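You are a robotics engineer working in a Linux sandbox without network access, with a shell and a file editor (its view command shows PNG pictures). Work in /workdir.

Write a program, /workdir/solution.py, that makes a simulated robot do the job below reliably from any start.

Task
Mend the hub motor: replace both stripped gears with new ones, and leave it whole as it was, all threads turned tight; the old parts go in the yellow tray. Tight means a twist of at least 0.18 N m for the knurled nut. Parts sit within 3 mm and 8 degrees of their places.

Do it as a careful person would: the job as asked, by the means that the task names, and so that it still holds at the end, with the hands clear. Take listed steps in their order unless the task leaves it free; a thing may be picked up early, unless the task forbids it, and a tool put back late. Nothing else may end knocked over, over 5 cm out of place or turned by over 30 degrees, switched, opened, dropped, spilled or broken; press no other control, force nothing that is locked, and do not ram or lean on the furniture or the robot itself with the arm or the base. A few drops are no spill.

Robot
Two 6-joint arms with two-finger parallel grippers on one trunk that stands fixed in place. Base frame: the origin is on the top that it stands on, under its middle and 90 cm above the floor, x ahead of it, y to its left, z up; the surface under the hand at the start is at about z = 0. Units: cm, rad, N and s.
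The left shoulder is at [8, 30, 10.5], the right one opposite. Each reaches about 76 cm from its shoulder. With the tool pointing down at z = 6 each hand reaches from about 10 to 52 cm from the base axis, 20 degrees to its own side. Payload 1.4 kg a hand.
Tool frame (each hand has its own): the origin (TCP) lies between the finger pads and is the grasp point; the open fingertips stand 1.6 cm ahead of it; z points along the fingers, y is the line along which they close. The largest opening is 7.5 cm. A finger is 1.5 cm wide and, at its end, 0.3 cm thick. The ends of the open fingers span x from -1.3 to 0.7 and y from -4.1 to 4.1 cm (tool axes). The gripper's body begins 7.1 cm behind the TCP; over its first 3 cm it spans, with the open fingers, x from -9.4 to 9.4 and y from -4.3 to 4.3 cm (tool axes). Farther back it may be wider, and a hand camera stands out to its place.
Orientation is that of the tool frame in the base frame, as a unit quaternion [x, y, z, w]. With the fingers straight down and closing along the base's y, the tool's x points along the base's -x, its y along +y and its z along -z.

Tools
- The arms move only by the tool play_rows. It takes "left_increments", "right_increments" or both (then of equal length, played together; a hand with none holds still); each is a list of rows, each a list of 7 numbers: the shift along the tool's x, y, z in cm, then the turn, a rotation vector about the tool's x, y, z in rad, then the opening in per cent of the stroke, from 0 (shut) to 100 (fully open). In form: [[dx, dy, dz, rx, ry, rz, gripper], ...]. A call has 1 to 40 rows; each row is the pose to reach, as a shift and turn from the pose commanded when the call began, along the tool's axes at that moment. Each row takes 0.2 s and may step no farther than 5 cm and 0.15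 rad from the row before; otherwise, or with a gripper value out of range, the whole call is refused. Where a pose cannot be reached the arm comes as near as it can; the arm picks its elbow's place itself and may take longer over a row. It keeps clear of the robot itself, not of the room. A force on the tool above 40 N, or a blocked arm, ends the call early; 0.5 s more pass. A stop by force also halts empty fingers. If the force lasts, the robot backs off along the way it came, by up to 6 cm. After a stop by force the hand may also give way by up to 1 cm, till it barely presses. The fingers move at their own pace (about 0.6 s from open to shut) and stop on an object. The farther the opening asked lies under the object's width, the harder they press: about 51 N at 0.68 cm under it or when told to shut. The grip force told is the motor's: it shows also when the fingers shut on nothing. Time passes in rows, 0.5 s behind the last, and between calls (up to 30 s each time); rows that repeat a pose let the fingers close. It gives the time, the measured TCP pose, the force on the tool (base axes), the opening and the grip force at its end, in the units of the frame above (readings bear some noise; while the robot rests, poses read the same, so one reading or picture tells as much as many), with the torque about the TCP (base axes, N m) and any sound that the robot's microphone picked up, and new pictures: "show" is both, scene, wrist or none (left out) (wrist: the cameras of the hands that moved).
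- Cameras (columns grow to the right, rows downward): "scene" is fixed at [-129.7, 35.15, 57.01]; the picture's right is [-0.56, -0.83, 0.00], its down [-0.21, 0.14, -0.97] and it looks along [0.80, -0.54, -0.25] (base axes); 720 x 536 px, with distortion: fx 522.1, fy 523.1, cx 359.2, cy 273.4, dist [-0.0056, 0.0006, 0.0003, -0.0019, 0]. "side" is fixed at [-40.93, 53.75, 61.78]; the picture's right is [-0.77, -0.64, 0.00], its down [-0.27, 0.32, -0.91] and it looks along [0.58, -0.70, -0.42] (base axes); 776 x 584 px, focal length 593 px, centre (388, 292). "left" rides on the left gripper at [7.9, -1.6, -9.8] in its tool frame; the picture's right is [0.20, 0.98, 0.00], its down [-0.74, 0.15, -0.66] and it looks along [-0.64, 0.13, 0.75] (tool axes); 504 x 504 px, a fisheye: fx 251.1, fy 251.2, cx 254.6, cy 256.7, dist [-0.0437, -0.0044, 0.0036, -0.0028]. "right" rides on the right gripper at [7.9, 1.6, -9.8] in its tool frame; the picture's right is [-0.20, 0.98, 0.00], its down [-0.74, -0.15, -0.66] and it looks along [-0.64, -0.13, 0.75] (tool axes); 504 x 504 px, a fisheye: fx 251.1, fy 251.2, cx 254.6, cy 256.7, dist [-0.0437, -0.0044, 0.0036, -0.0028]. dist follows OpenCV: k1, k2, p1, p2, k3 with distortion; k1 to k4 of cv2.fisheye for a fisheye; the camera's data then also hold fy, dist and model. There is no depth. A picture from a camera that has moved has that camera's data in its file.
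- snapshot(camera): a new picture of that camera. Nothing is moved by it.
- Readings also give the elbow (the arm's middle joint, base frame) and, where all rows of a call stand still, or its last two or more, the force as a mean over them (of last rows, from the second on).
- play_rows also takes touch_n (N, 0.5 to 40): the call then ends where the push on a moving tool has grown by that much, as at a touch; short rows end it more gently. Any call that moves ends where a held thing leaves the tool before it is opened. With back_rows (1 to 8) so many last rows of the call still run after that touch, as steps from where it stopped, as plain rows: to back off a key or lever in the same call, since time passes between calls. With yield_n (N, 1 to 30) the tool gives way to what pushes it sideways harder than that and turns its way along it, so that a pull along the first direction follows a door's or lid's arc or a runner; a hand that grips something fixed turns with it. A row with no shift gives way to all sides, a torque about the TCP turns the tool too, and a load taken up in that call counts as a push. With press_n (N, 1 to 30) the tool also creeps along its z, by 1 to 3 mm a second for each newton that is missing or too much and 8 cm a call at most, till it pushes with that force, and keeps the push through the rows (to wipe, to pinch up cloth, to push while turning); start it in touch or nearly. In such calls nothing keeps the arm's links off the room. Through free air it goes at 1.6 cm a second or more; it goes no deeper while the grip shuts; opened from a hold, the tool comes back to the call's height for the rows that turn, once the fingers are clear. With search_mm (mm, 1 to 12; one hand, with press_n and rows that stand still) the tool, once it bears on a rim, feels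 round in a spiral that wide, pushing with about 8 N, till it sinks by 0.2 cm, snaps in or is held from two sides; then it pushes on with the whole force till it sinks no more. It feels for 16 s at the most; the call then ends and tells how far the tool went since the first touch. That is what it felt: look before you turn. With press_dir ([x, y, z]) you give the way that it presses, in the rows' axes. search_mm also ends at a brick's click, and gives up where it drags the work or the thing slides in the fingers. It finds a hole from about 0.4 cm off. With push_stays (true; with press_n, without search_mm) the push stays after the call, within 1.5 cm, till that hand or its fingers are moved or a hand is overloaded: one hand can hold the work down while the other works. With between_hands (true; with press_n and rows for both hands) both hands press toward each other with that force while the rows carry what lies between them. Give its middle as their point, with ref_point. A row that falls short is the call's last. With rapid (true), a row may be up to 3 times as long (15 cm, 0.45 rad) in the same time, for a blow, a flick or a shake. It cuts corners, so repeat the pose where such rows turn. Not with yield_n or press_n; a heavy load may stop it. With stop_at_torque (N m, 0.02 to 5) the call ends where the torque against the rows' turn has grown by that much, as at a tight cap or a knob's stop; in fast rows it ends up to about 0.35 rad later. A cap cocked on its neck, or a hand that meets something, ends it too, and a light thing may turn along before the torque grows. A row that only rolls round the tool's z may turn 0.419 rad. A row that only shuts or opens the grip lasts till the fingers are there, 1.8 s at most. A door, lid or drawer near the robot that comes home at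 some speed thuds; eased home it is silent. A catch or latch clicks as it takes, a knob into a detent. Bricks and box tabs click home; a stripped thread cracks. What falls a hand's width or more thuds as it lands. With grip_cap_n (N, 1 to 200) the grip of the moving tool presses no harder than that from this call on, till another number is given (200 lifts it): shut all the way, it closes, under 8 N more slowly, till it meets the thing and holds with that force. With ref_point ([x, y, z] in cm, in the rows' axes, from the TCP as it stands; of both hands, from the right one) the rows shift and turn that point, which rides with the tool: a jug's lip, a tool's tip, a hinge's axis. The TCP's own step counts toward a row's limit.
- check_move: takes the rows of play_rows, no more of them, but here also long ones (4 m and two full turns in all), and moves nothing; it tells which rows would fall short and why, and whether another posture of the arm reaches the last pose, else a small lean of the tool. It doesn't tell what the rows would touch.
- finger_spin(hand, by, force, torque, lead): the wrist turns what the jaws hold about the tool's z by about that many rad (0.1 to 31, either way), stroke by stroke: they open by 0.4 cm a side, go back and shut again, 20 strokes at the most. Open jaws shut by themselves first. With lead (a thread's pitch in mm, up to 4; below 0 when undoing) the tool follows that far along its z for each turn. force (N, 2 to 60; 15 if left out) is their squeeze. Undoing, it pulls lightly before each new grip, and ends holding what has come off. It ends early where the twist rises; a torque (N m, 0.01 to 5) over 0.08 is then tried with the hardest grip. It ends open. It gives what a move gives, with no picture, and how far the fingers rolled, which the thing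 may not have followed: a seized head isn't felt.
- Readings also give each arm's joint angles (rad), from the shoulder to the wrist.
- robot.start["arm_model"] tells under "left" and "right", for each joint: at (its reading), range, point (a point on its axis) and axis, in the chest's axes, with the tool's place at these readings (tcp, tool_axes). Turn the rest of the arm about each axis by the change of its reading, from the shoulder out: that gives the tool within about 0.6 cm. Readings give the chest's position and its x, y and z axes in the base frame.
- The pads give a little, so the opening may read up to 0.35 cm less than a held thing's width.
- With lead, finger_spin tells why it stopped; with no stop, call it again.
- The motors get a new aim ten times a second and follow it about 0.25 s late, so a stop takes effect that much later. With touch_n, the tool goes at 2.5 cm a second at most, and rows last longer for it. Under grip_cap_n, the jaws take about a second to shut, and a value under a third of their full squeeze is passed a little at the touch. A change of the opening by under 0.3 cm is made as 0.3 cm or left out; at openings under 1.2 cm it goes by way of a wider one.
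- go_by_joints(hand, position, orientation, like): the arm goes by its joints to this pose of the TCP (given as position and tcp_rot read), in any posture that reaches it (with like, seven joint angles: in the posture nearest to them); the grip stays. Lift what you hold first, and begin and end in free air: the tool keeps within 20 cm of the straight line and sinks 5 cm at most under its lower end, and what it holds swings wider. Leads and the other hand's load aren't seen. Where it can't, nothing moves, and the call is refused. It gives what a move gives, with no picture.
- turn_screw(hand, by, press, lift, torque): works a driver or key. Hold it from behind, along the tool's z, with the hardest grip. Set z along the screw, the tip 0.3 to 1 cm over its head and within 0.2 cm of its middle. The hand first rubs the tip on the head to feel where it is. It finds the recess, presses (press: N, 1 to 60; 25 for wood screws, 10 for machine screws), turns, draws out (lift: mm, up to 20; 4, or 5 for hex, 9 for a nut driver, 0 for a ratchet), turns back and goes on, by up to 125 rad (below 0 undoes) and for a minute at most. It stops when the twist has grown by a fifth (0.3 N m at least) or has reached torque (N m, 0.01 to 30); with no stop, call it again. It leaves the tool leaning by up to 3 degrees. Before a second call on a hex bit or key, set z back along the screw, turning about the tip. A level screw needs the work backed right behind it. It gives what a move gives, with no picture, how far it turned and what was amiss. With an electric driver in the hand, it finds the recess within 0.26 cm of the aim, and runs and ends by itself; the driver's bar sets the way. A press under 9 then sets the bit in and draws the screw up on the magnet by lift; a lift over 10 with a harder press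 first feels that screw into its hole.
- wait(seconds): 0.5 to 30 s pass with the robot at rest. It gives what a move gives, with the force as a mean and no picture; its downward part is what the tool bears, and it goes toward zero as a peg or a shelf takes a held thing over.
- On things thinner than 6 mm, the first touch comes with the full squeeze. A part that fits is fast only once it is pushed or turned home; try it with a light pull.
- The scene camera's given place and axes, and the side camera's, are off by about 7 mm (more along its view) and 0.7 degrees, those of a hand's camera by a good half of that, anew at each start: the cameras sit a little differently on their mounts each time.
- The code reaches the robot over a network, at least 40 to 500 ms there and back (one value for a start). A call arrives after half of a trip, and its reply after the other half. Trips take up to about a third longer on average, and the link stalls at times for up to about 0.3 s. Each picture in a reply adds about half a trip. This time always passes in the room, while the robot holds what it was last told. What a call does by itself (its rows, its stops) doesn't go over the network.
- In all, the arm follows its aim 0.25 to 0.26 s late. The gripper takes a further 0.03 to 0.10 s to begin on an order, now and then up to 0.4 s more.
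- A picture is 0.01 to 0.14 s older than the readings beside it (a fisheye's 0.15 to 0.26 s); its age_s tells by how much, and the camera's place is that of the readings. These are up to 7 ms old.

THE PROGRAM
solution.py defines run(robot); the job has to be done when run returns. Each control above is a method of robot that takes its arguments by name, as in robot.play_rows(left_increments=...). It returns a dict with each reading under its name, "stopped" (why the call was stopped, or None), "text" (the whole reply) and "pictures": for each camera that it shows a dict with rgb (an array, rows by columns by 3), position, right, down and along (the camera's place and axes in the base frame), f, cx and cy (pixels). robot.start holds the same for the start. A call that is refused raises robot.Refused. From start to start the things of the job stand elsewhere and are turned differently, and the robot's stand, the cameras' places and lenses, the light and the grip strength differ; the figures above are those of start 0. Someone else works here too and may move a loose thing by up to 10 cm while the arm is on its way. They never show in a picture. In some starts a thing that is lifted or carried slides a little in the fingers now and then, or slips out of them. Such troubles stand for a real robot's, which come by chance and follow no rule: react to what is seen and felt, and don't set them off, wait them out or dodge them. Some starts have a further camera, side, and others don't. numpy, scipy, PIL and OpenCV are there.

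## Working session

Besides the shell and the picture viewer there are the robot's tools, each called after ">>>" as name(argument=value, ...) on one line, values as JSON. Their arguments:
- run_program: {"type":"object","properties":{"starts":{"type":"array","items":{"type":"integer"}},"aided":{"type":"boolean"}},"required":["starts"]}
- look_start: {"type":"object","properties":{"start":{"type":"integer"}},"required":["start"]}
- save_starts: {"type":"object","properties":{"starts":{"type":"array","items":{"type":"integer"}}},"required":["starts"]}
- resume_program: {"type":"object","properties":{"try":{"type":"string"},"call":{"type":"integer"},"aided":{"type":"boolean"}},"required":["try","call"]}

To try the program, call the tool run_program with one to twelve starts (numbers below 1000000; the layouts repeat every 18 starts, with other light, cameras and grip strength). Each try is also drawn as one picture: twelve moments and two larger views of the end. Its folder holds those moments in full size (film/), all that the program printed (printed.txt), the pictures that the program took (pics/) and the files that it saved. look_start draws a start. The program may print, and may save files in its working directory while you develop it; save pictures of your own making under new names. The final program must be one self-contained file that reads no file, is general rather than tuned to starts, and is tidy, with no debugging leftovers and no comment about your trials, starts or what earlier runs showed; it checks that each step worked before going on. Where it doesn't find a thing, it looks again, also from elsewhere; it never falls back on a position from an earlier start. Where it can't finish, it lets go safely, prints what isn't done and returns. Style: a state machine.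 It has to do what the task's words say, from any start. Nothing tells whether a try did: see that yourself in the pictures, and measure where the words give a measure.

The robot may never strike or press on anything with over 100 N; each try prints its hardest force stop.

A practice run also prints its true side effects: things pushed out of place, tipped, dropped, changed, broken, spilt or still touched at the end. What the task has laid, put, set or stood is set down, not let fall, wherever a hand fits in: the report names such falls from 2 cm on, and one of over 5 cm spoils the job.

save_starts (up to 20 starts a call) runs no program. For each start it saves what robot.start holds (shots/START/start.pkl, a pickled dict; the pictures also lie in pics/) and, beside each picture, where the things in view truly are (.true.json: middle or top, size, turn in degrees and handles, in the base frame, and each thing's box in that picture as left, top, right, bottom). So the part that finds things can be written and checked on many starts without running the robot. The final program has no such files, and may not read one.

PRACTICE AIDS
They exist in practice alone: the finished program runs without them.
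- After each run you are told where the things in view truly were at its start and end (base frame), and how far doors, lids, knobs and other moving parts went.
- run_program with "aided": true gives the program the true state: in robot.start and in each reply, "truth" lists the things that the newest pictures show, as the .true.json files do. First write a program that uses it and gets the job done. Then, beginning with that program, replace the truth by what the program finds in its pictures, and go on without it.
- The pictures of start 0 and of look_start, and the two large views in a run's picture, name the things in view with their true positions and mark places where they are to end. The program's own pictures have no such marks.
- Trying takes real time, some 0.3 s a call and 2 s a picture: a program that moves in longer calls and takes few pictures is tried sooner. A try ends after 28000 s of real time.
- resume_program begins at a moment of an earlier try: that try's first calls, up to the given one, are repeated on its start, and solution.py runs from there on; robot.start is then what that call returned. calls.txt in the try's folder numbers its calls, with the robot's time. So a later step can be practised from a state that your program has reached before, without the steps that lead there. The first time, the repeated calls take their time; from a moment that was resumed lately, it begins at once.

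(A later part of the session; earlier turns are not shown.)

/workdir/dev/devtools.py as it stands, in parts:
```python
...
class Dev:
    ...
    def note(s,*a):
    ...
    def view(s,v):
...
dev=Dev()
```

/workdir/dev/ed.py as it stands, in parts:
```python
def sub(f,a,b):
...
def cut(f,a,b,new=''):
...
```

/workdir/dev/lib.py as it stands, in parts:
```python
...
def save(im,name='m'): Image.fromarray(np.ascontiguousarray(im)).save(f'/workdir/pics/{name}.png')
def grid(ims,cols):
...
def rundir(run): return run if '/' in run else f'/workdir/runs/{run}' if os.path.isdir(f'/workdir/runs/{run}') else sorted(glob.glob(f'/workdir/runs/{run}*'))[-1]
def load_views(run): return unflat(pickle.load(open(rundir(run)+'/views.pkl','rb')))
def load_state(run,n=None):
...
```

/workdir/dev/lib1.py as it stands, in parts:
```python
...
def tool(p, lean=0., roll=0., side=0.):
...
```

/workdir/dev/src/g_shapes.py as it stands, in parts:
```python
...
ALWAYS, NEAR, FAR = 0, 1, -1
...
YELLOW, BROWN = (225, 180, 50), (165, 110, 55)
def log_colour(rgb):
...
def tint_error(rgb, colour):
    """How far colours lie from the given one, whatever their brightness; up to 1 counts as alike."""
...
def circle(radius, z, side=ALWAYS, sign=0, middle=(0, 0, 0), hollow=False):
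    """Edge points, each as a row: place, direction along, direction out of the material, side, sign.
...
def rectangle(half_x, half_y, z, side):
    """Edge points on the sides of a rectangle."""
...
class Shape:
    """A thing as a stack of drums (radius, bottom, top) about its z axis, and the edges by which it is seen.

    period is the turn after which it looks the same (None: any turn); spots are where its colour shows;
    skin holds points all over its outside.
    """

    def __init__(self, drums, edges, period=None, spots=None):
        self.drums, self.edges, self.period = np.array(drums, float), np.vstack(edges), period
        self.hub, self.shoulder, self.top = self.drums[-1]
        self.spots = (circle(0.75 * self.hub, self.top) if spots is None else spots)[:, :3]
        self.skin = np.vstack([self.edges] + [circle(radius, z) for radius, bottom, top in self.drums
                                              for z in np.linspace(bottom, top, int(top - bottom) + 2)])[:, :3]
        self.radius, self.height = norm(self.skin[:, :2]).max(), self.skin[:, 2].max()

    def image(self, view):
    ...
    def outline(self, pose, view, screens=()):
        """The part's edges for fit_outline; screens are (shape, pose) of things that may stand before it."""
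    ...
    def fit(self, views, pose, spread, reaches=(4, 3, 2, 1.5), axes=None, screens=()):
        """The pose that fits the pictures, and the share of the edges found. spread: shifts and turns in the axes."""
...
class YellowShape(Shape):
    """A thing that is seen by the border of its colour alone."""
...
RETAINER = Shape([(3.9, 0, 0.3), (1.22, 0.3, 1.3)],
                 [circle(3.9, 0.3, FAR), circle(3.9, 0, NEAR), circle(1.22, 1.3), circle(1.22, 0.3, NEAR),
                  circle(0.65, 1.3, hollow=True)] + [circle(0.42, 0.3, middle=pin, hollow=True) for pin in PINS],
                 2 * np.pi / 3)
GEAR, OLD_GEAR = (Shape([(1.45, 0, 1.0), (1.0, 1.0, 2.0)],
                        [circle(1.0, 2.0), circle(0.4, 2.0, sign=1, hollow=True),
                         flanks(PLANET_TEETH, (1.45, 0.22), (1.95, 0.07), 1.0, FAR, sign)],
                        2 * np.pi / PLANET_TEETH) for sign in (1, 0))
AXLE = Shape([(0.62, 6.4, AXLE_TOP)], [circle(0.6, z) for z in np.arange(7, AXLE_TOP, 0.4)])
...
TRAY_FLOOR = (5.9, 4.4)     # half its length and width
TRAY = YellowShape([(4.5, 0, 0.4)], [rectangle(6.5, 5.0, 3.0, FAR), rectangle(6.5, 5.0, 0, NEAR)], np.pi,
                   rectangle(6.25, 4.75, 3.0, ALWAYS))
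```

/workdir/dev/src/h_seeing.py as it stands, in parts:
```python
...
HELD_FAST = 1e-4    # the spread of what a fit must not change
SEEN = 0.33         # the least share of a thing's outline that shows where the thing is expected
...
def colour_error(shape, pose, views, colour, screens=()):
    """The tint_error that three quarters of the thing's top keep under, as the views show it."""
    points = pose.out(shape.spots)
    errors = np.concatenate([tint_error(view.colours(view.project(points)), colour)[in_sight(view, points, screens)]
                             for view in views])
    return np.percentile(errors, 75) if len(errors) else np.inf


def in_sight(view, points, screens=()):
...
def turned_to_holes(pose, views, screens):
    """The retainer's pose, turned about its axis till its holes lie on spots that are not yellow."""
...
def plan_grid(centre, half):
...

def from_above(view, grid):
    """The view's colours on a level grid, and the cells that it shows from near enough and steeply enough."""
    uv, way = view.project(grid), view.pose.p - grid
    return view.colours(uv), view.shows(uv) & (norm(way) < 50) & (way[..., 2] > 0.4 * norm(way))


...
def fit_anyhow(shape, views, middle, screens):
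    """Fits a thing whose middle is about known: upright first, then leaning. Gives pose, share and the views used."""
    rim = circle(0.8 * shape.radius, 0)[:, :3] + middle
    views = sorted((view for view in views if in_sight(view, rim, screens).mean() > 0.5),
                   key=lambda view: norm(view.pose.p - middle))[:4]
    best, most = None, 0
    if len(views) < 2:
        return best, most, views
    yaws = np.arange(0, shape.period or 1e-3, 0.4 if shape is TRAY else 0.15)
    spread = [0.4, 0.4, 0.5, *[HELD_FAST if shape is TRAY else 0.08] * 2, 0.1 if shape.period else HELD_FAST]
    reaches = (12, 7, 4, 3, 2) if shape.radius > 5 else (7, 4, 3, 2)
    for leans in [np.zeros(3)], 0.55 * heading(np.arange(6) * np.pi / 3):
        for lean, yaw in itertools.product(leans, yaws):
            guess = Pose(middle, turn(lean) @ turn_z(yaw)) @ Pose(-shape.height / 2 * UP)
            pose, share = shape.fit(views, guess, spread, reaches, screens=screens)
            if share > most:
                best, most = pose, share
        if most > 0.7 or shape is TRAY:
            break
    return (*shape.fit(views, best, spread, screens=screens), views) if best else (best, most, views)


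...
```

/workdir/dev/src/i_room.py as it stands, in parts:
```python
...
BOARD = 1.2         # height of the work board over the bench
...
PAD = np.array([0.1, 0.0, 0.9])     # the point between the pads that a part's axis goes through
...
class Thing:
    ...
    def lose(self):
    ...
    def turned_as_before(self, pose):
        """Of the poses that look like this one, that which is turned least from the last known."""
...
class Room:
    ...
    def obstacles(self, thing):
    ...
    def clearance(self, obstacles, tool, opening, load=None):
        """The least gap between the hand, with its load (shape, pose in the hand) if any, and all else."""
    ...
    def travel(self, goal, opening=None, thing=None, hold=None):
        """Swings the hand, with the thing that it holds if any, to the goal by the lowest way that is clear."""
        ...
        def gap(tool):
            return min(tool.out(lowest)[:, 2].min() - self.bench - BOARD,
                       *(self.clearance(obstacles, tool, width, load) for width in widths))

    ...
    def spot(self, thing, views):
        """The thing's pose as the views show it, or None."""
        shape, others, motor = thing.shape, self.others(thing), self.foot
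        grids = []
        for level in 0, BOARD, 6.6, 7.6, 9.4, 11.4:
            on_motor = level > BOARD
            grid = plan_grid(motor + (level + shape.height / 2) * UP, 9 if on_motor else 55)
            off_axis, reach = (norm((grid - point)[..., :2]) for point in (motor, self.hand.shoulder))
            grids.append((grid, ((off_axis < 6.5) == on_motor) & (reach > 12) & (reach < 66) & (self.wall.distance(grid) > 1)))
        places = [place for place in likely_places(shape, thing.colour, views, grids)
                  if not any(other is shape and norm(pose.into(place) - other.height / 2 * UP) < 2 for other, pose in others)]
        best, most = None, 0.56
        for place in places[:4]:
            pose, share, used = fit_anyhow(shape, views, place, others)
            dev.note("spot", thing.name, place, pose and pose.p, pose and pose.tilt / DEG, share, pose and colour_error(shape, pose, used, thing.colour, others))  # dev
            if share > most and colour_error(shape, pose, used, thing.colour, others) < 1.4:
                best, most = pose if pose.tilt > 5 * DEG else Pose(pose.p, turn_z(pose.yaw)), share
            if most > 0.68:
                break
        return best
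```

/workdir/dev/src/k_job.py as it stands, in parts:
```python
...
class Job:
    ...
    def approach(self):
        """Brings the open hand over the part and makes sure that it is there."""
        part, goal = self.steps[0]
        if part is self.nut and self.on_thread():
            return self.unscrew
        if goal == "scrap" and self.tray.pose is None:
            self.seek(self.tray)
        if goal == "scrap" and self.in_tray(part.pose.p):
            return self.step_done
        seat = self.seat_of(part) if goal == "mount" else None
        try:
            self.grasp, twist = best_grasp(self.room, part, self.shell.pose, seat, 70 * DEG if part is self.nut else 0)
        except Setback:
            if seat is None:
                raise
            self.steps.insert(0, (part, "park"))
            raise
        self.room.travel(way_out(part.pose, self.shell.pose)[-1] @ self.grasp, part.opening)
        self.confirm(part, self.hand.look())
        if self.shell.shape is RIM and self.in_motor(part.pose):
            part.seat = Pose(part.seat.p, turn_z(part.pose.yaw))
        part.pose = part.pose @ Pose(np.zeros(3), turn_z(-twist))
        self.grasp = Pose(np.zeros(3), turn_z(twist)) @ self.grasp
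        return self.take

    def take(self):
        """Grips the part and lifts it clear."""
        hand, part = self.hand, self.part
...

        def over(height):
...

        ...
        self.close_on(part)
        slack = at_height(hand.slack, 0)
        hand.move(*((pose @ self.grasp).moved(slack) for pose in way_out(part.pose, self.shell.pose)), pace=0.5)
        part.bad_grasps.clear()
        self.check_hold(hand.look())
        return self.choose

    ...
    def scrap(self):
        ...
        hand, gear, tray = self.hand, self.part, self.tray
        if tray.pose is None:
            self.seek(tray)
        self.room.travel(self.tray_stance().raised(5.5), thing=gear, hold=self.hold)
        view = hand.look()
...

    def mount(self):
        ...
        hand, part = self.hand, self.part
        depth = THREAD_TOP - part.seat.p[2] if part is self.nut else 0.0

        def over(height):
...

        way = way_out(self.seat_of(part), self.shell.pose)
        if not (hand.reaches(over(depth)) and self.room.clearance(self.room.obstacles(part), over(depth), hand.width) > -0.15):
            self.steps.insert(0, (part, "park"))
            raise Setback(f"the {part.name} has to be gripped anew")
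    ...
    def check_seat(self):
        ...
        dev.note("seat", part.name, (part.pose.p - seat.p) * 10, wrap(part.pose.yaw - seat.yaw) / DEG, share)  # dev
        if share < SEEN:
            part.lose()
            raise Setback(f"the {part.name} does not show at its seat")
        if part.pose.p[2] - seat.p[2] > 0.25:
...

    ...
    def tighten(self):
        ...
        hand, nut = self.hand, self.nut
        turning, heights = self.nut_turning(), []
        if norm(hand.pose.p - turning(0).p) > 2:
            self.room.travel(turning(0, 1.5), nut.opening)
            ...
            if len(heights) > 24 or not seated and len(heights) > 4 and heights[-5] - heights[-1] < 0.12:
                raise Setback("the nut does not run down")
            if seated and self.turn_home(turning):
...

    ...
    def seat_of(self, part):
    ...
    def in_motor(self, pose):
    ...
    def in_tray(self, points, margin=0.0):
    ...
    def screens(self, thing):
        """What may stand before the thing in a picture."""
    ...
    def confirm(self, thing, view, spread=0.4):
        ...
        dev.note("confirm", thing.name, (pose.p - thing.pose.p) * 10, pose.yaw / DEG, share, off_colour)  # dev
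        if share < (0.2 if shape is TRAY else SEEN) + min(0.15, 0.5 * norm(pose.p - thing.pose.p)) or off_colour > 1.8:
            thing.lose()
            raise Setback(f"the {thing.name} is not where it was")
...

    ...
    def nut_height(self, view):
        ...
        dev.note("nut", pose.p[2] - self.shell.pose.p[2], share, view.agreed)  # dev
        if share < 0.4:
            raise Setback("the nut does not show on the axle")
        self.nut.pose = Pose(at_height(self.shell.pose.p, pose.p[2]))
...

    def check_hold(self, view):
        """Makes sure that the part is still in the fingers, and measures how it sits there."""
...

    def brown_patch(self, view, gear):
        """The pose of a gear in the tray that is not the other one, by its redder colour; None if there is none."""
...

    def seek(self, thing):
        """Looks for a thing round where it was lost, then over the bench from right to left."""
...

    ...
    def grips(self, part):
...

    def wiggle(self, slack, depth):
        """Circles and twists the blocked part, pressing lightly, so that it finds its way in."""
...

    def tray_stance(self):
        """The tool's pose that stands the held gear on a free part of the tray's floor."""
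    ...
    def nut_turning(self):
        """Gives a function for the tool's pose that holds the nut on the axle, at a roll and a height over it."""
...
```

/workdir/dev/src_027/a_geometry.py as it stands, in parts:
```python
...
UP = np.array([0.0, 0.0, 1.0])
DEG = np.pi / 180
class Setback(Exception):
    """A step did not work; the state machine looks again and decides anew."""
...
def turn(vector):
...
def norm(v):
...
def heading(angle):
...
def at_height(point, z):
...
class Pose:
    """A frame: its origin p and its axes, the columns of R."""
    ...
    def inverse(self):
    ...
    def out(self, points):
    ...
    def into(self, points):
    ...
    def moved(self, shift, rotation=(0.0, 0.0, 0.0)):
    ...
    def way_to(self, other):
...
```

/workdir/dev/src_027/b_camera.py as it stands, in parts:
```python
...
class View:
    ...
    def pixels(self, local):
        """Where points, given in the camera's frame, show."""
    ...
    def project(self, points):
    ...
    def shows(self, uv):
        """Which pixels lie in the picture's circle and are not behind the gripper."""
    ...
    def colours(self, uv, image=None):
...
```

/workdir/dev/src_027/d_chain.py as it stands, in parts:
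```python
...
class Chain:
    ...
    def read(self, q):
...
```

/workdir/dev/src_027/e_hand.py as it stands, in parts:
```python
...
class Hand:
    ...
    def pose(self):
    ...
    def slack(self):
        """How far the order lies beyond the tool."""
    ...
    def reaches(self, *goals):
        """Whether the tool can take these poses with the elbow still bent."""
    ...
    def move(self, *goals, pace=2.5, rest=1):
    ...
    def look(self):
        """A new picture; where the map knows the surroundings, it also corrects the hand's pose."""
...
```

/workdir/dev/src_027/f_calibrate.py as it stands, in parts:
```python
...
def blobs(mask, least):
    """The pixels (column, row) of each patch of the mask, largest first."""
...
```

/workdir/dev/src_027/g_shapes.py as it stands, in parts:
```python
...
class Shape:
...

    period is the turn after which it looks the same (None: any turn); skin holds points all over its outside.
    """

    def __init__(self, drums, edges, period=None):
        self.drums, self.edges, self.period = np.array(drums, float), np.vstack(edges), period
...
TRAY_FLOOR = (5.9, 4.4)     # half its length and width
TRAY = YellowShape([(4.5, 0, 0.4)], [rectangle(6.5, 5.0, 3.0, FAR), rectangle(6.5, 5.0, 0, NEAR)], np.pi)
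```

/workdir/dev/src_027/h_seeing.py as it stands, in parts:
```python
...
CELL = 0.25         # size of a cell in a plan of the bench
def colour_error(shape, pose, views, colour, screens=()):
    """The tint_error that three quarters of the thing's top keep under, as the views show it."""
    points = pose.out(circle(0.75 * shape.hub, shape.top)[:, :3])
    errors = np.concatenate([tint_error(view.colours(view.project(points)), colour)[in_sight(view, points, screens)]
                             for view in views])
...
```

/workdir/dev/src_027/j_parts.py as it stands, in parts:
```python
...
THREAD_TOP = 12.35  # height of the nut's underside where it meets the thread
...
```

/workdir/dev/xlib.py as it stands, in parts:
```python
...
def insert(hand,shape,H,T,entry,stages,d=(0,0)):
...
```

View /workdir/pics/m.png

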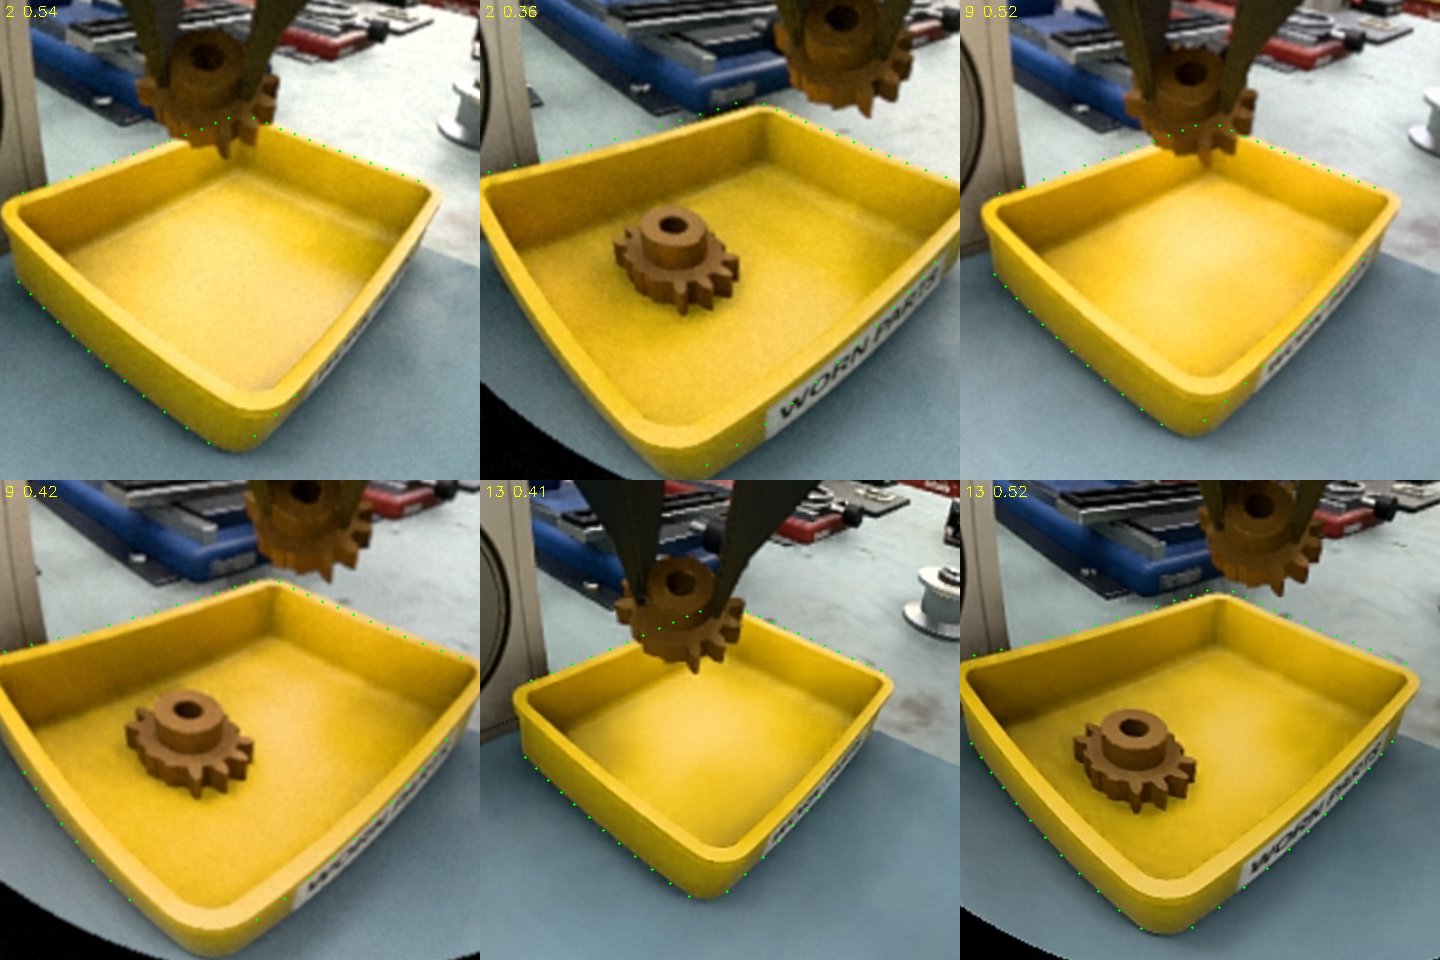

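```bash
cd /workdir/dev; cat > t.py <<'EOF'
from lib import *
import re
def spill(pose,v,screens=(),d=1.2):
    p,al,ou,ok,_=TRAY.outline(pose,v,screens); uv=v.pixels(p+d*ou); ok=ok&v.shows(uv)
    return (tint_error(v.colours(uv),YELLOW)<1.2)[ok].mean() if ok.any() else 1
for s in (1,2,4,5,7,9,10,12,13,15,16,17):
    run=f'027_start{s}'; V=load_views(run); L=open(rundir(run)+'/dev.txt').read().splitlines()
    states=sorted(int(f.split('_')[-1][:-4]) for f in glob.glob(rundir(run)+'/state_*.pkl')); out=[]
    for l in L:
        m=re.match(r'\[(\d+) \d+s\] confirm (yellow tray) \[([^\]]*)\] (\S+) (\S+)',l)
        if not m: continue
        n=int(m[1]); v=[v for v in V if v.call==n][0]; job=load_state(run,max(k for k in states if k<=n))
        if job.tray.pose is None: continue
        P=job.tray.pose; sc=[(Shape([(2.1,0,2)],[circle(2,0)]),v.tool@Pose([0.1,0,0.9])@Pose([0,0,0],v.tool.R.T)@Pose([0,0,-1.6]))]
        p,sh=TRAY.fit([v],P,[.4,.4,1e-4,1e-4,1e-4,.1],(8,5,3,2,1.5),screens=sc)
        fs=[]
        for a in range(8):
            for r in 2,4,8:
                q,s2=TRAY.fit([v],p.moved(r*heading(a*np.pi/4)),[.4,.4,1e-4,1e-4,1e-4,.1],(8,5,3,2,1.5),screens=sc)
                if norm(q.p-p.p)>1 and s2>.2 and colour_error(TRAY,q,[v],YELLOW,sc)<1.8: fs.append((round(spill(q,v,sc),2),round(norm(q.p-p.p),1)))
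        out.append(f'T:{sh:.2f} c{colour_error(TRAY,p,[v],YELLOW,sc):.1f} sp{spill(p,v,sc):.2f} false {[tuple(map(float,f)) for f in sorted(fs)[:3]]}')
    print(s,*out)
EOF
python t.py
```

```text
1 T:0.82 c0.8 sp0.07 false [(0.05, 1.9), (0.11, 1.0), (0.18, 1.4)] T:0.73 c0.9 sp0.08 false [(0.08, 1.7), (0.17, 2.1), (0.21, 3.7)]
2 T:0.68 c0.9 sp0.00 false [(0.0, 2.2), (0.05, 4.2), (0.29, 2.0)] T:0.36 c1.3 sp0.00 false [(0.06, 3.7), (0.12, 4.0), (0.3, 3.7)]
4 T:0.65 c0.9 sp0.05 false [(0.05, 2.3), (0.07, 1.1), (0.09, 3.4)] T:0.59 c1.0 sp0.03 false [(0.17, 3.9), (0.31, 3.8), (0.33, 2.1)]
5 T:0.87 c0.9 sp0.00 false [(0.0, 2.3), (0.05, 2.1), (0.23, 1.3)] T:0.47 c1.2 sp0.00 false [(0.02, 1.6), (0.2, 2.1), (0.35, 2.3)]
7 T:0.75 c1.1 sp0.03 false [(0.0, 2.3), (0.03, 4.0), (0.05, 1.3)] T:0.53 c1.3 sp0.00 false [(0.03, 1.3), (0.12, 4.7), (0.21, 1.1)]
9 T:0.75 c1.0 sp0.03 false [(0.0, 3.4), (0.06, 4.1), (0.11, 1.1)] T:0.42 c0.9 sp0.00 false [(0.06, 3.5), (0.13, 2.2), (0.17, 1.3)]
10 T:0.75 c1.1 sp0.06 false [(0.05, 1.1), (0.05, 1.9), (0.14, 2.3)] T:0.74 c0.7 sp0.00 false [(0.09, 1.8), (0.09, 2.0), (0.12, 2.2)]
12 T:0.58 c1.0 sp0.03 false [(0.02, 3.5), (0.03, 2.1), (0.07, 1.2)] T:0.46 c0.8 sp0.00 false []
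13 T:0.50 c1.1 sp0.00 false [(0.07, 3.3), (0.29, 1.7), (0.32, 2.1)] T:0.52 c1.3 sp0.02 false [(0.03, 4.1), (0.06, 1.5), (0.11, 1.5)]
15 T:0.78 c0.9 sp0.03 false [(0.0, 2.6), (0.09, 3.2), (0.14, 1.5)] T:0.74 c0.8 sp0.00 false [(0.0, 1.4), (0.06, 1.7), (0.06, 3.6)]
16 T:0.63 c1.0 sp0.00 false [(0.0, 2.0), (0.03, 1.2), (0.11, 3.2)] T:0.67 c1.1 sp0.00 false [(0.0, 1.4), (0.06, 3.8), (0.23, 2.2)]
17 T:0.79 c1.0 sp0.00 false [(0.0, 3.6), (0.17, 2.1), (0.21, 1.9)] T:0.57 c1.3 sp0.03 false [(0.03, 3.6), (0.06, 2.4), (0.06, 4.4)]
```

```bash
cd /workdir/dev; cat > t.py <<'EOF'
from lib import *
import re
def patch_middle(view,pose,screens):
    g=plan_grid(pose.p+1.5*UP,20).reshape(-1,3); n=int(len(g)**.5)
    yellow=in_sight(view,g,screens)&(tint_error(view.colours(view.project(g)),YELLOW)<1.5)
    cells=blobs(yellow.reshape(n,n),40/CELL**2)
    return g.reshape(n,n,3)[cells[0][:,1],cells[0][:,0]].mean(0), len(cells[0])*CELL**2
for s in (1,2,4,5,7,9,10,12,13,15,16,17):
    run=f'027_start{s}'; V=load_views(run); L=open(rundir(run)+'/dev.txt').read().splitlines()
    states=sorted(int(f.split('_')[-1][:-4]) for f in glob.glob(rundir(run)+'/state_*.pkl')); out=[]
    for l in L:
        m=re.match(r'\[(\d+) \d+s\] confirm (yellow tray) \[([^\]]*)\] (\S+) (\S+)',l)
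        if not m: continue
        n=int(m[1]); v=[v for v in V if v.call==n][0]; job=load_state(run,max(k for k in states if k<=n))
        if job.tray.pose is None: continue
        P=job.tray.pose; sc=[(OLD_GEAR,v.tool@Pose([0.1,0,0.9])@Pose([0,0,0],v.tool.R.T)@Pose([0,0,-1.6]))]
        p,sh=TRAY.fit([v],P,[.4,.4,1e-4,1e-4,1e-4,.1],(8,5,3,2,1.5),screens=sc)
        c,a=patch_middle(v,P,sc)
        out.append(f'T:{sh:.2f} {(c-p.p)[:2].round(1)} {a:.0f}')
    print(s,*out)
EOF
python t.py
```

```text
1 T:0.77 [7.6 4.6] 409 T:0.76 [5.6 1.5] 316
2 T:0.68 [7.  3.5] 354 T:0.36 [5.2 1.3] 290
4 T:0.62 [7.2 3.8] 408 T:0.59 [5.3 1.4] 310
5 T:0.81 [4.4 0.1] 244 T:0.47 [ 3.2 -0.7] 228
7 T:0.70 [7.4 4.8] 374 T:0.54 [5.4 2. ] 308
9 T:0.67 [7.1 4.4] 393 T:0.42 [5.7 1.8] 318
10 T:0.66 [7.7 5. ] 406 T:0.74 [5.3 1.2] 299
12 T:0.55 [6.9 3.9] 391 T:0.46 [4.8 1. ] 288
13 T:0.47 [7.6 4.7] 361 T:0.52 [5.6 1.8] 285
15 T:0.76 [7.6 4.9] 399 T:0.74 [5.2 1.2] 296
16 T:0.65 [7.7 5.2] 414 T:0.67 [5.6 1.4] 300
17 T:0.71 [ 3.  -2.3] 618 T:0.53 [ 0.8 -4.6] 525
```

```bash
cd /workdir/dev; cat > t.py <<'EOF'
from lib import *
import re
def tray_by_colour(view,pose,screens):
    points,_,outward,counts,_=TRAY.outline(pose,view,screens)
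    shifts=plan_grid(np.zeros(3),12)[::2,::2].reshape(-1,1,3)
    image=TRAY.image(view); score=0
    for side,depth in ((-1,.7),(-1,2.0),(1,.7),(1,1.5)):
        uv=view.pixels((points+side*depth*outward)[counts]+shifts@view.pose.R)
        score=score-side*((view.colours(uv,image)-80)*view.shows(uv)).mean(1)
    return pose.moved(shifts[score.argmax(),0]),score.max()
ims=[]
for s in (1,2,4,5,7,9,10,12,13,15,16,17):
    run=f'027_start{s}'; V=load_views(run); L=open(rundir(run)+'/dev.txt').read().splitlines()
    states=sorted(int(f.split('_')[-1][:-4]) for f in glob.glob(rundir(run)+'/state_*.pkl')); out=[]
    for l in L:
        m=re.match(r'\[(\d+) \d+s\] confirm (yellow tray) \[([^\]]*)\] (\S+) (\S+)',l)
        if not m: continue
        n=int(m[1]); v=[v for v in V if v.call==n][0]; job=load_state(run,max(k for k in states if k<=n))
        if job.tray.pose is None: continue
        P=job.tray.pose; sc=[(OLD_GEAR,v.tool@Pose([0.1,0,0.9])@Pose([0,0,0],v.tool.R.T)@Pose([0,0,-1.6]))]
        p,sh=TRAY.fit([v],P,[.4,.4,1e-4,1e-4,1e-4,.1],(8,5,3,2,1.5),screens=sc)
        q,a=tray_by_colour(v,P,sc); q2,a2=tray_by_colour(v,P.moved([4,6.2,0]),sc)
        out.append(f'T:{sh:.2f} {(q.p-p.p)[:2].round(1)} {a:.0f} {(q2.p-p.p)[:2].round(1)}')
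        if s in (1,17): ims.append(np.hstack([v.rgb,np.repeat(np.uint8(2*TRAY.image(v))[...,None],3,2)])[::-1,::-1])
    print(s,*out)
save(cv2.resize(grid(ims,2),None,fx=.6,fy=.6))
EOF
python t.py
```

```text
1 T:0.77 [ 0.4 -0.6] 108 [ 0.4 -0.4] T:0.76 [ 0.4 -0.6] 101 [ 0.4 -0.4]
2 T:0.68 [ 0.4 -0.2] 121 [0.4 1.5] T:0.36 [ 0.2 -0.1] 126 [0.2 0.1]
4 T:0.62 [-0.1 -0.1] 142 [-0.6  0.1] T:0.59 [ 0.3 -0.4] 119 [0.3 0.3]
5 T:0.81 [ 0.5 -0.1] 163 [0.5 0.1] T:0.47 [-0.1 -0.6] 132 [-0.1 -0.4]
7 T:0.70 [ 0.1 -0.2] 148 [0.1 0. ] T:0.54 [-0.2 -0.4] 136 [-0.2  0.3]
9 T:0.67 [ 0.1 -0.1] 148 [0.1 0.1] T:0.42 [ 0.  -0.6] 134 [0.  0.1]
10 T:0.66 [0.4 0. ] 120 [0.4 0.2] T:0.74 [ 0.6 -0.2] 127 [0.6 0. ]
12 T:0.55 [-0.2  0.3] 119 [-0.2  0. ] T:0.46 [-0.1 -0.7] 103 [-0.1  0. ]
13 T:0.47 [ 0.3 -0.1] 152 [0.3 0.1] T:0.52 [ 0.4 -0.2] 149 [0.4 0.5]
15 T:0.76 [0.5 0. ] 143 [0.  0.7] T:0.74 [ 0.5 -0.1] 125 [0.5 0.1]
16 T:0.65 [0.5 0.1] 153 [0.5 0.3] T:0.67 [ 0.6 -0.6] 148 [0.6 0.1]
17 T:0.71 [ 0.1 -0. ] 118 [0.1 3.2] T:0.53 [-0.3 -0.5] 106 [-0.3  0.2]
```

View /workdir/pics/m.png

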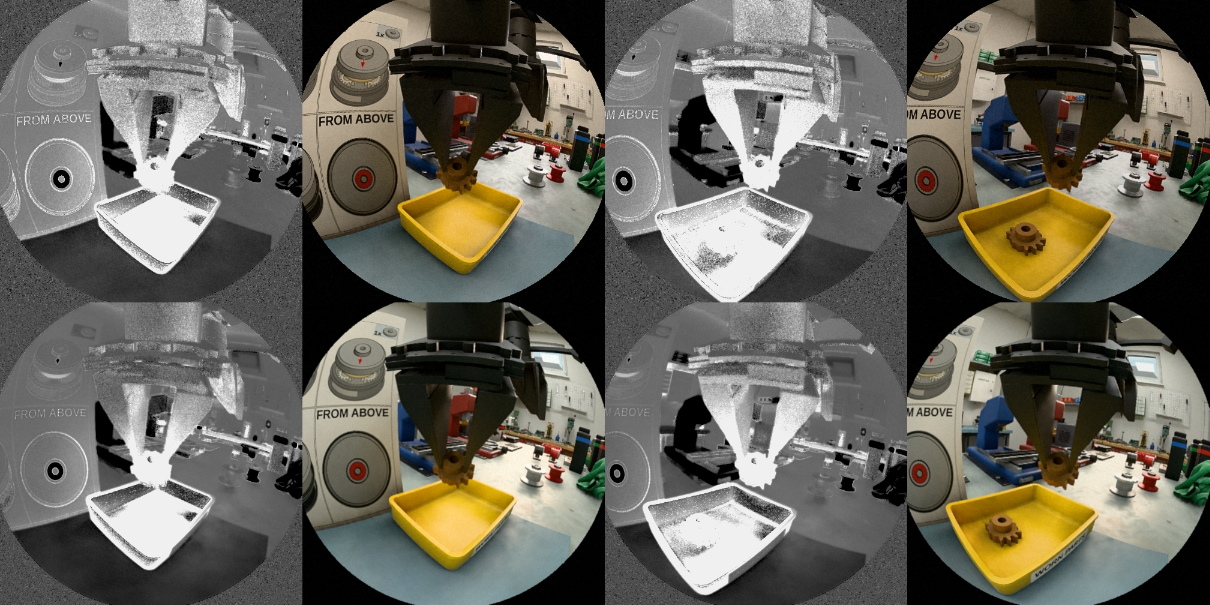

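```bash
cd /workdir/dev; python - <<'EOF'
s=open('t.py').read()
s=s.replace("ims=[]\n","""ims=[]
def image(self,view):
    r,g,b=np.moveaxis(log_colour(np.float32(view.rgb)),2,0)
    return np.float32(150*np.clip(np.minimum(r,g)-b-0.3,0,0.8))
YellowShape.image=image
""").replace("-80)","-60)")
open('t.py','w').write(s)
EOF
python t.py
```

```text
1 T:0.53 [0.  0.5] 235 [0.  0.7] T:0.45 [ 0.1 -0.3] 199 [ 0.1 -0.1]
2 T:0.52 [-0.4 -0.1] 215 [0.1 1.1] T:0.46 [-0.1 -0.4] 215 [-0.1 -0.2]
4 T:0.38 [-0.6 -0. ] 233 [-0.6  1.2] T:0.34 [-0.2 -0.5] 203 [-0.2 -0.3]
5 T:0.52 [0.2 0. ] 239 [0.2 0.7] T:0.42 [ 0.  -0.3] 201 [ 0.  -0.1]
7 T:0.44 [ 0.  -0.1] 222 [0.  0.6] T:0.27 [-0.5 -0.2] 205 [-0.5  0. ]
9 T:0.44 [-0.1 -0. ] 225 [-0.1  1.2] T:0.43 [-0.  -0.5] 194 [-0.   0.2]
10 T:0.39 [-0.1  0.6] 232 [-0.1  1.3] T:0.00 [0.  0.1] 220 [ 0.  -0.2]
12 T:0.43 [-0.4  0.4] 198 [-0.4  1.1] T:0.35 [ 0.1 -0.1] 208 [ 0.1 -0.4]
13 T:0.41 [-0.4  0.5] 233 [0.1 0.7] T:0.31 [0.2 0.5] 218 [0.2 0.7]
15 T:0.34 [-0.2  0.1] 232 [-0.2  0.8] T:0.37 [ 0.5 -0.4] 214 [ 0.5 -0.2]
16 T:0.34 [-0.2  0.2] 236 [-0.2  0.9] T:0.00 [ 0.5 -0.4] 214 [ 0.5 -0.2]
17 T:0.44 [-0.5  0.6] 199 [0.  0.8] T:0.40 [-0.2  0.2] 202 [-0.2 -0.1]
```

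```bash
cd /workdir/dev; cat > p.py <<'EOF'
from ed import *
J='src/k_job.py'
sub('src/h_seeing.py','''    points = pose.out(shape.spots)
''','''    points = pose.out(circle(0.75 * shape.hub, shape.top)[:, :3])
''')
sub('src/g_shapes.py','''    period is the turn after which it looks the same (None: any turn); spots are where its colour shows;
    skin holds points all over its outside.
    """

    def __init__(self, drums, edges, period=None, spots=None):''','''    period is the turn after which it looks the same (None: any turn); skin holds points all over its outside.
    """

    def __init__(self, drums, edges, period=None):''')
sub('src/g_shapes.py','''        self.spots = (circle(0.75 * self.hub, self.top) if spots is None else spots)[:, :3]
''','')
sub('src/g_shapes.py','''rectangle(6.5, 5.0, 0, NEAR)], np.pi,
                   rectangle(6.25, 4.75, 3.0, ALWAYS))''','''rectangle(6.5, 5.0, 0, NEAR)], np.pi)''')
sub('src/h_seeing.py','''def from_above(''','''def tray_is_there(view, pose, screens):
    """Whether the border of the yellow fits the tray's outline better at this pose than anywhere round it."""
    r, g, b = np.moveaxis(log_colour(np.float32(view.rgb)), 2, 0)
    yellow = np.clip((np.minimum(r, g) - b - 0.7) / 0.4, -1, 1)
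    points, _, outward, counts, _ = TRAY.outline(pose, view, screens)
    shifts, score = plan_grid(np.zeros(3), 12)[::2, ::2].reshape(-1, 1, 3), 0
    for beyond in -2.0, -0.7, 0.7, 1.5:
        uv = view.pixels((points + beyond * outward)[counts] + shifts @ view.pose.R)
        score -= np.sign(beyond) * (view.colours(uv, yellow) * view.shows(uv)).sum(1) / (4 * counts.sum() + 1)
    dev.note("tray?", score.max(), shifts[score.argmax()])  # dev
    return score.max() > 0.5 and norm(shifts[score.argmax(), 0]) < 1.6


def from_above(''')
sub(J,'''        if share < (0.2 if shape is TRAY else SEEN) + min(0.15, 0.5 * norm(pose.p - thing.pose.p)) or off_colour > 1.8:
''','''        if shape is TRAY:
            there = tray_is_there(view, pose, self.screens(thing))
        else:
            there = share > SEEN + min(0.15, 0.5 * norm(pose.p - thing.pose.p)) and off_colour < 1.8
        if not there:
''')
sub(J,'''        if goal == "scrap" and self.tray.pose is None:
            self.seek(self.tray)
        if goal == "scrap" and self.in_tray(part.pose.p):
            return self.step_done
''','''        if goal == "scrap":
            self.find_tray()
            if self.in_tray(part.pose.p):
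                return self.step_done
''')
sub(J,'''        if tray.pose is None:
            self.seek(tray)
        self.room.travel(self.tray_stance()''','''        self.find_tray()
        self.room.travel(self.tray_stance()''')
sub(J,'''    def seek(self, thing):''','''    def find_tray(self):
        """Seeks the tray if its place is not known; a gear that lay in it has gone along."""
        tray = self.tray
        if tray.pose is None:
            self.seek(tray)
            for gear in self.old:
                if tray.last_pose and gear.pose and gear is not self.part and not self.in_motor(gear.pose):
                    gear.pose = tray.pose @ tray.last_pose.inverse() @ gear.pose

    def seek(self, thing):''')
# mount
sub(J,"depth = THREAD_TOP - part.seat.p[2] if","depth = THREAD_TOP + 0.1 - part.seat.p[2] if")
sub(J,'''        if not (hand.reaches(over(depth)) and self.room.clearance(self.room.obstacles(part), over(depth), hand.width) > -0.15):
''','''        fits = hand.reaches(over(depth)) and self.room.clearance(self.room.obstacles(part), over(depth), hand.width) > -0.15
        if not fits or self.setbacks == 4:
''')
cut(J,'''        slack = at_height(hand.slack, 0)
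        dev.note("entry miss"''','''        self.check_hold(hand.look())
        dev.note("down"''','''        aside, sag = at_height(hand.slack, 0), hand.slack[2]
        dev.note("entry miss", (hand.pose.p - over(part.entry + 0.2).p) * 10, "turn", hand.pose.way_to(over(0))[3:] / DEG)  # dev
        for height in np.linspace(part.entry - 0.7, depth - 0.4, int(np.ceil((part.entry - depth + 0.7) / 1.1))):
            hand.move(over(height).moved(aside), pace=0.2)
            if hand.pose.p[2] - over(max(height, depth - 0.2)).p[2] > 0.45:
                if not self.wiggle(max(sag, 0)):
                    break
                aside = at_height(hand.pose.p - over(0).p, 0)
                hand.move(over(height).moved(aside), pace=0.2)
''')
sub(J,'''        self.check_hold(hand.look())
        dev.note("down"''','''        self.check_hold(hand.look(), free=False)
        dev.note("down"''')
cut(J,'''    def wiggle(self, slack, depth):''','''    def tray_stance(self):''','''    def wiggle(self, sag):
        """Circles and twists the blocked part ever wider, pressing lightly; tells whether it sank."""
        hand, seat = self.hand, self.seat_of(self.part)
        level, angles = hand.pose.p[2], np.arange(0, 2.4 * np.pi, 0.65)
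        pressed = Pose(at_height(seat.p, (hand.pose @ self.hold).p[2] + sag - 0.5), seat.R)
        dev.note("wiggle at", (hand.pose @ self.hold).p[2] - seat.p[2])  # dev
        for radius in np.arange(0.2, 0.65, 0.07):
            hand.move(*(pressed.moved(radius * heading(angle), 0.3 * radius * np.sin(angle) * UP) @ self.hold.inverse()
                        for angle in angles + 9 * radius))
            if hand.pose.p[2] < level - 0.2:
                return True
        return False

''')
# slides in the fingers
cut(J,'''    def check_hold(self, view):''','''    def brown_patch(''','''    def check_hold(self, view, free=True):
        """Makes sure that the part is still in the fingers, and measures how it sits there.

        A part that hangs free may have slid: where it is not seen well, it is sought along the pads as well.
        """
        part = self.part
        if not self.grips(part):
            raise Setback(f"the {part.name} has slipped out of the fingers")
        spread = [0.15, 0.08, 0.05, 0.02, 0.04, 0.1 if part.shape.period else HELD_FAST]

        def fit(x=0.0, z=0.0, lean=0.0):
            slid = Pose(PAD + [x, 0, z], turn([0, lean, 0])) @ Pose(-PAD) @ self.hold
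            return part.shape.fit([view], view.tool @ slid, spread, axes=view.tool.R, screens=[(AXLE, self.axle.pose)])

        pose, share = fit()
        if free and share < 0.5:
            slides = itertools.product((-0.3, 0, 0.3), (0, 0.25, 0.5), (-0.2, 0, 0.2))
            other, other_share = max((fit(*slide) for slide in slides), key=lambda found: found[1])
            dev.note("slid?", share, other_share, self.hold.way_to(view.tool.inverse() @ other) * [10, 10, 10, 57, 57, 57])  # dev
            if other_share > max(share + 0.12, 0.45):
                pose, share = other, other_share
        dev.note("hold", part.name, self.hold.way_to(view.tool.inverse() @ pose) * [10, 10, 10, 57, 57, 57], share, "pad", pose.into(view.tool.out(PAD)))  # dev
        if share > SEEN:
            self.hold = view.tool.inverse() @ pose
        part.pose = view.tool @ self.hold

''')
# the nut
sub(J,'''        if share < 0.4:
            raise Setback("the nut does not show on the axle")''','''        if share < SEEN:
            self.nut.lose()
            raise Setback("the nut does not show on the axle")''')
sub(J,'''        turning, heights = self.nut_turning(), []
        if norm''','''        if nut.pose is None:
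            self.steps.insert(0, (nut, "mount"))
            return self.choose
        turning, heights = self.nut_turning(), []
        if norm''')
sub(J,'''                raise Setback("the nut does not run down")''','''                self.steps.insert(0, (nut, "mount"))
                raise Setback("the nut does not run down")''')
R='src/i_room.py'
sub(R,"for level in 0, BOARD, 6.6, 7.6, 9.4, 11.4:","for level in 0, BOARD, 5.4, 6.6, 7.6, 9.4, 11.4:")
sub(R,"(reach < 66)","(reach < (66 if shape is TRAY else 56))")
sub(R,"best, most = None, 0.56","best, most = None, 0.48")
sub(R,"others) < 1.4:","others) < 1.5:")
sub(R,"        return best\n\n\n# ---" if False else "            if most > 0.68:\n                break\n        return best","            if most > 0.68:\n                break\n        return best and thing.turned_as_before(best)")
sub(R,"return min(tool.out(lowest)[:, 2].min() - self.bench - BOARD,","return min(tool.out(lowest)[:, 2].min() - self.bench - BOARD - 1,")
sub('src/h_seeing.py','''    return (*shape.fit(views, best, spread, screens=screens), views) if best else (best, most, views)''','''    if best is None:
        return best, most, views
    if shape is RETAINER:
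        best = turned_to_holes(best, views, screens)
    return *shape.fit(views, best, spread, screens=screens), views''')
EOF
python p.py; grep -n "spot" /workdir/runs/027_start*/dev.txt | grep -v "free_spot" | sed -E 's/ +/ /g; s/\[ /[/g; s/.*027_//; s/.dev.txt:[0-9]+//' | awk '{print}' | cut -c1-140 | grep -vE "\[(1[0-9]) [0-9]+s\] spot (yellow|new)" | head -60
```

```text
start1:[28 38s] spot yellow tray [36.73 -21.98 1.29] [35.97 -21.91 1.03] 0.0 0.71 0.764
start1:[28 38s] spot new gear [20.23 16.52 1.99] [20.15 16.62 1.06] 0.602 0.85 0.39
start1:[28 38s] spot new gear [22.98 25.52 0.79] [22.95 25.55 -0.11] 0.61 0.841 0.359
start1:[259 505s] spot new gear [31.73 28.77 1.99] [32.02 28.79 -0.01] 0.537 0.812 0.38
start10:[28 44s] spot yellow tray [37.07 -22.1 1.5 ] [36.26 -21.71 1.34] 0.0 0.803 0.494
start10:[28 44s] spot new gear [29.82 19.9 2.2 ] [29.7 20.03 1.22] 1.337 0.798 0.231
start10:[28 44s] spot new gear [23.57 20.4 2.2 ] [23.57 20.51 1.23] 1.224 0.837 0.196
start12:[28 36s] spot yellow tray [60.46 50.99 1.71] [58.79 52.92 0.48] 0.0 0.531 0.799
start12:[28 36s] spot yellow tray [36.21 -23.01 1.71] [36.1 -22.14 1.18] 0.001 0.772 0.883
start12:[28 36s] spot new gear [38.21 14.99 2.41] [38.01 14.97 1.47] 1.777 0.771 0.158
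start12:[28 36s] spot new gear [28.21 20.49 2.41] [28.22 20.42 1.52] 1.71 0.748 0.161
start12:[310 575s] spot cover [24.71 41.99 2.02] [23.93 41.82 0.37] 0.719 0.788 0.168
start13:[28 40s] spot yellow tray [37.33 -22.89 0.77] [36.83 -22.08 0.59] 0.0 0.754 0.38
start13:[28 40s] spot new gear [38.33 16.11 1.47] [38.23 15.99 0.48] 0.68 0.819 0.043
start13:[28 40s] spot new gear [28.08 25.61 0.27] [27.95 25.49 -0.72] 1.127 0.832 0.041
start15:[28 41s] spot yellow tray [36.82 -21.95 1. ] [35.98 -21.88 0.76] 0.0 0.722 0.534
start15:[28 41s] spot new gear [33.82 18.8 1.7 ] [33.78 18.86 0.73] 1.774 0.847 0.12
start15:[28 41s] spot new gear [25.82 21.05 1.7 ] [25.72 21.2 0.79] 1.259 0.884 0.12
start16:[28 39s] spot yellow tray [36.98 -22.36 1.64] [36.67 -21.78 1.37] 0.0 0.733 0.257
start16:[28 39s] spot new gear [30.48 17.89 2.34] [30.36 17.83 1.46] 1.408 0.745 0.084
start16:[28 39s] spot new gear [35.48 14.89 2.34] [35.27 14.72 1.41] 1.395 0.761 0.093
start16:[167 323s] spot retainer [32.48 5.64 7.39] [32.25 5.65 7.52] 0.505 0.553 0.504
start16:[167 323s] spot retainer [35.48 -22.61 0.79] None None 0 None
start16:[167 323s] spot retainer [57.23 49.39 1.99] None None 0 None
start16:[167 323s] spot retainer [37.23 1.39 0.79] None None 0 None
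start16:[173 362s] spot retainer [32.48 5.64 7.39] [32.26 5.66 7.43] 1.437 0.533 0.559
start16:[173 362s] spot retainer [36.73 -23.86 1.99] [36.48 -23.39 1.58] 40.132 0.179 0.162
start16:[173 362s] spot retainer [39.73 4.89 0.79] None None 0 None
start16:[181 402s] spot retainer [37.23 -22.36 0.79] None None 0 None
start16:[181 402s] spot retainer [31.23 6.39 8.39] [31.79 5.97 7.32] 28.276 0.28 0.342
start16:[181 402s] spot retainer [56.73 56.14 0.79] [56.28 56.24 1.07] 40.182 0.387 0.922
start16:[181 402s] spot retainer [37.73 1.39 1.99] None None 0 None
start16:[189 441s] spot retainer [57.98 52.14 0.79] [55.99 51.53 2.06] 42.415 0.476 1.091
start16:[189 441s] spot retainer [55.48 59.39 1.99] [54.83 60.09 2.32] 33.727 0.261 0.866
start16:[197 488s] spot retainer [32.23 5.64 7.39] [32.24 5.64 7.5 ] 0.392 0.519 0.442
start16:[197 488s] spot retainer [35.48 -22.61 0.79] None None 0 None
start16:[197 488s] spot retainer [57.23 49.14 1.99] None None 0 None
start16:[197 488s] spot retainer [37.23 1.39 0.79] None None 0 None
start16:[203 528s] spot retainer [32.48 5.64 7.39] [32.27 5.65 7.43] 1.274 0.541 0.559
start16:[203 528s] spot retainer [36.73 -24.11 1.99] [36.83 -23.42 1.67] 47.401 0.339 0.185
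start16:[203 528s] spot retainer [38.98 5.14 0.79] None None 0 None
start16:[203 528s] spot retainer [41.73 -19.61 1.99] [41.17 -19.06 2.36] 36.838 0.382 0.737
start16:[211 568s] spot retainer [37.23 -22.36 0.79] None None 0 None
start16:[211 568s] spot retainer [31.23 6.39 8.39] [31.8 5.91 7.3 ] 28.358 0.307 0.343
start16:[211 568s] spot retainer [56.73 56.14 0.79] [56.49 56.6 0.72] 31.359 0.261 0.835
start16:[211 568s] spot retainer [37.98 1.39 1.99] None None 0 None
start16:[219 607s] spot retainer [57.98 52.14 0.79] [56.01 51.48 1.96] 43.123 0.439 1.045
start16:[219 607s] spot retainer [56.98 59.39 0.79] [55.14 58.9 1.98] 37.273 0.32 0.803
start16:[227 654s] spot retainer [32.48 5.64 7.39] [32.24 5.64 7.53] 0.56 0.556 0.47
start16:[227 654s] spot retainer [35.73 -22.61 0.79] None None 0 None
start16:[227 654s] spot retainer [37.23 1.39 0.79] None None 0 None
start16:[227 654s] spot retainer [57.73 48.64 1.99] None None 0 None
start16:[233 693s] spot retainer [32.48 5.64 7.39] [32.27 5.65 7.42] 1.531 0.508 0.581
start16:[233 693s] spot retainer [36.73 -24.36 1.99] [36.28 -23.94 2.8 ] 24.192 0.244 0.536
start16:[233 693s] spot retainer [36.48 -19.61 1.99] None None 0 None
start16:[233 693s] spot retainer [38.73 5.14 0.79] None None 0 None
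start16:[241 733s] spot retainer [37.23 -22.11 0.79] None None 0 None
start16:[241 733s] spot retainer [31.48 6.39 8.39] [32.05 5.83 7.27] 10.056 0.283 0.857
start16:[241 733s] spot retainer [56.73 56.14 0.79] [56.95 56.08 0.84] 27.54 0.273 1.031
start16:[241 733s] spot retainer [37.98 1.39 1.99] None None 0 None
```

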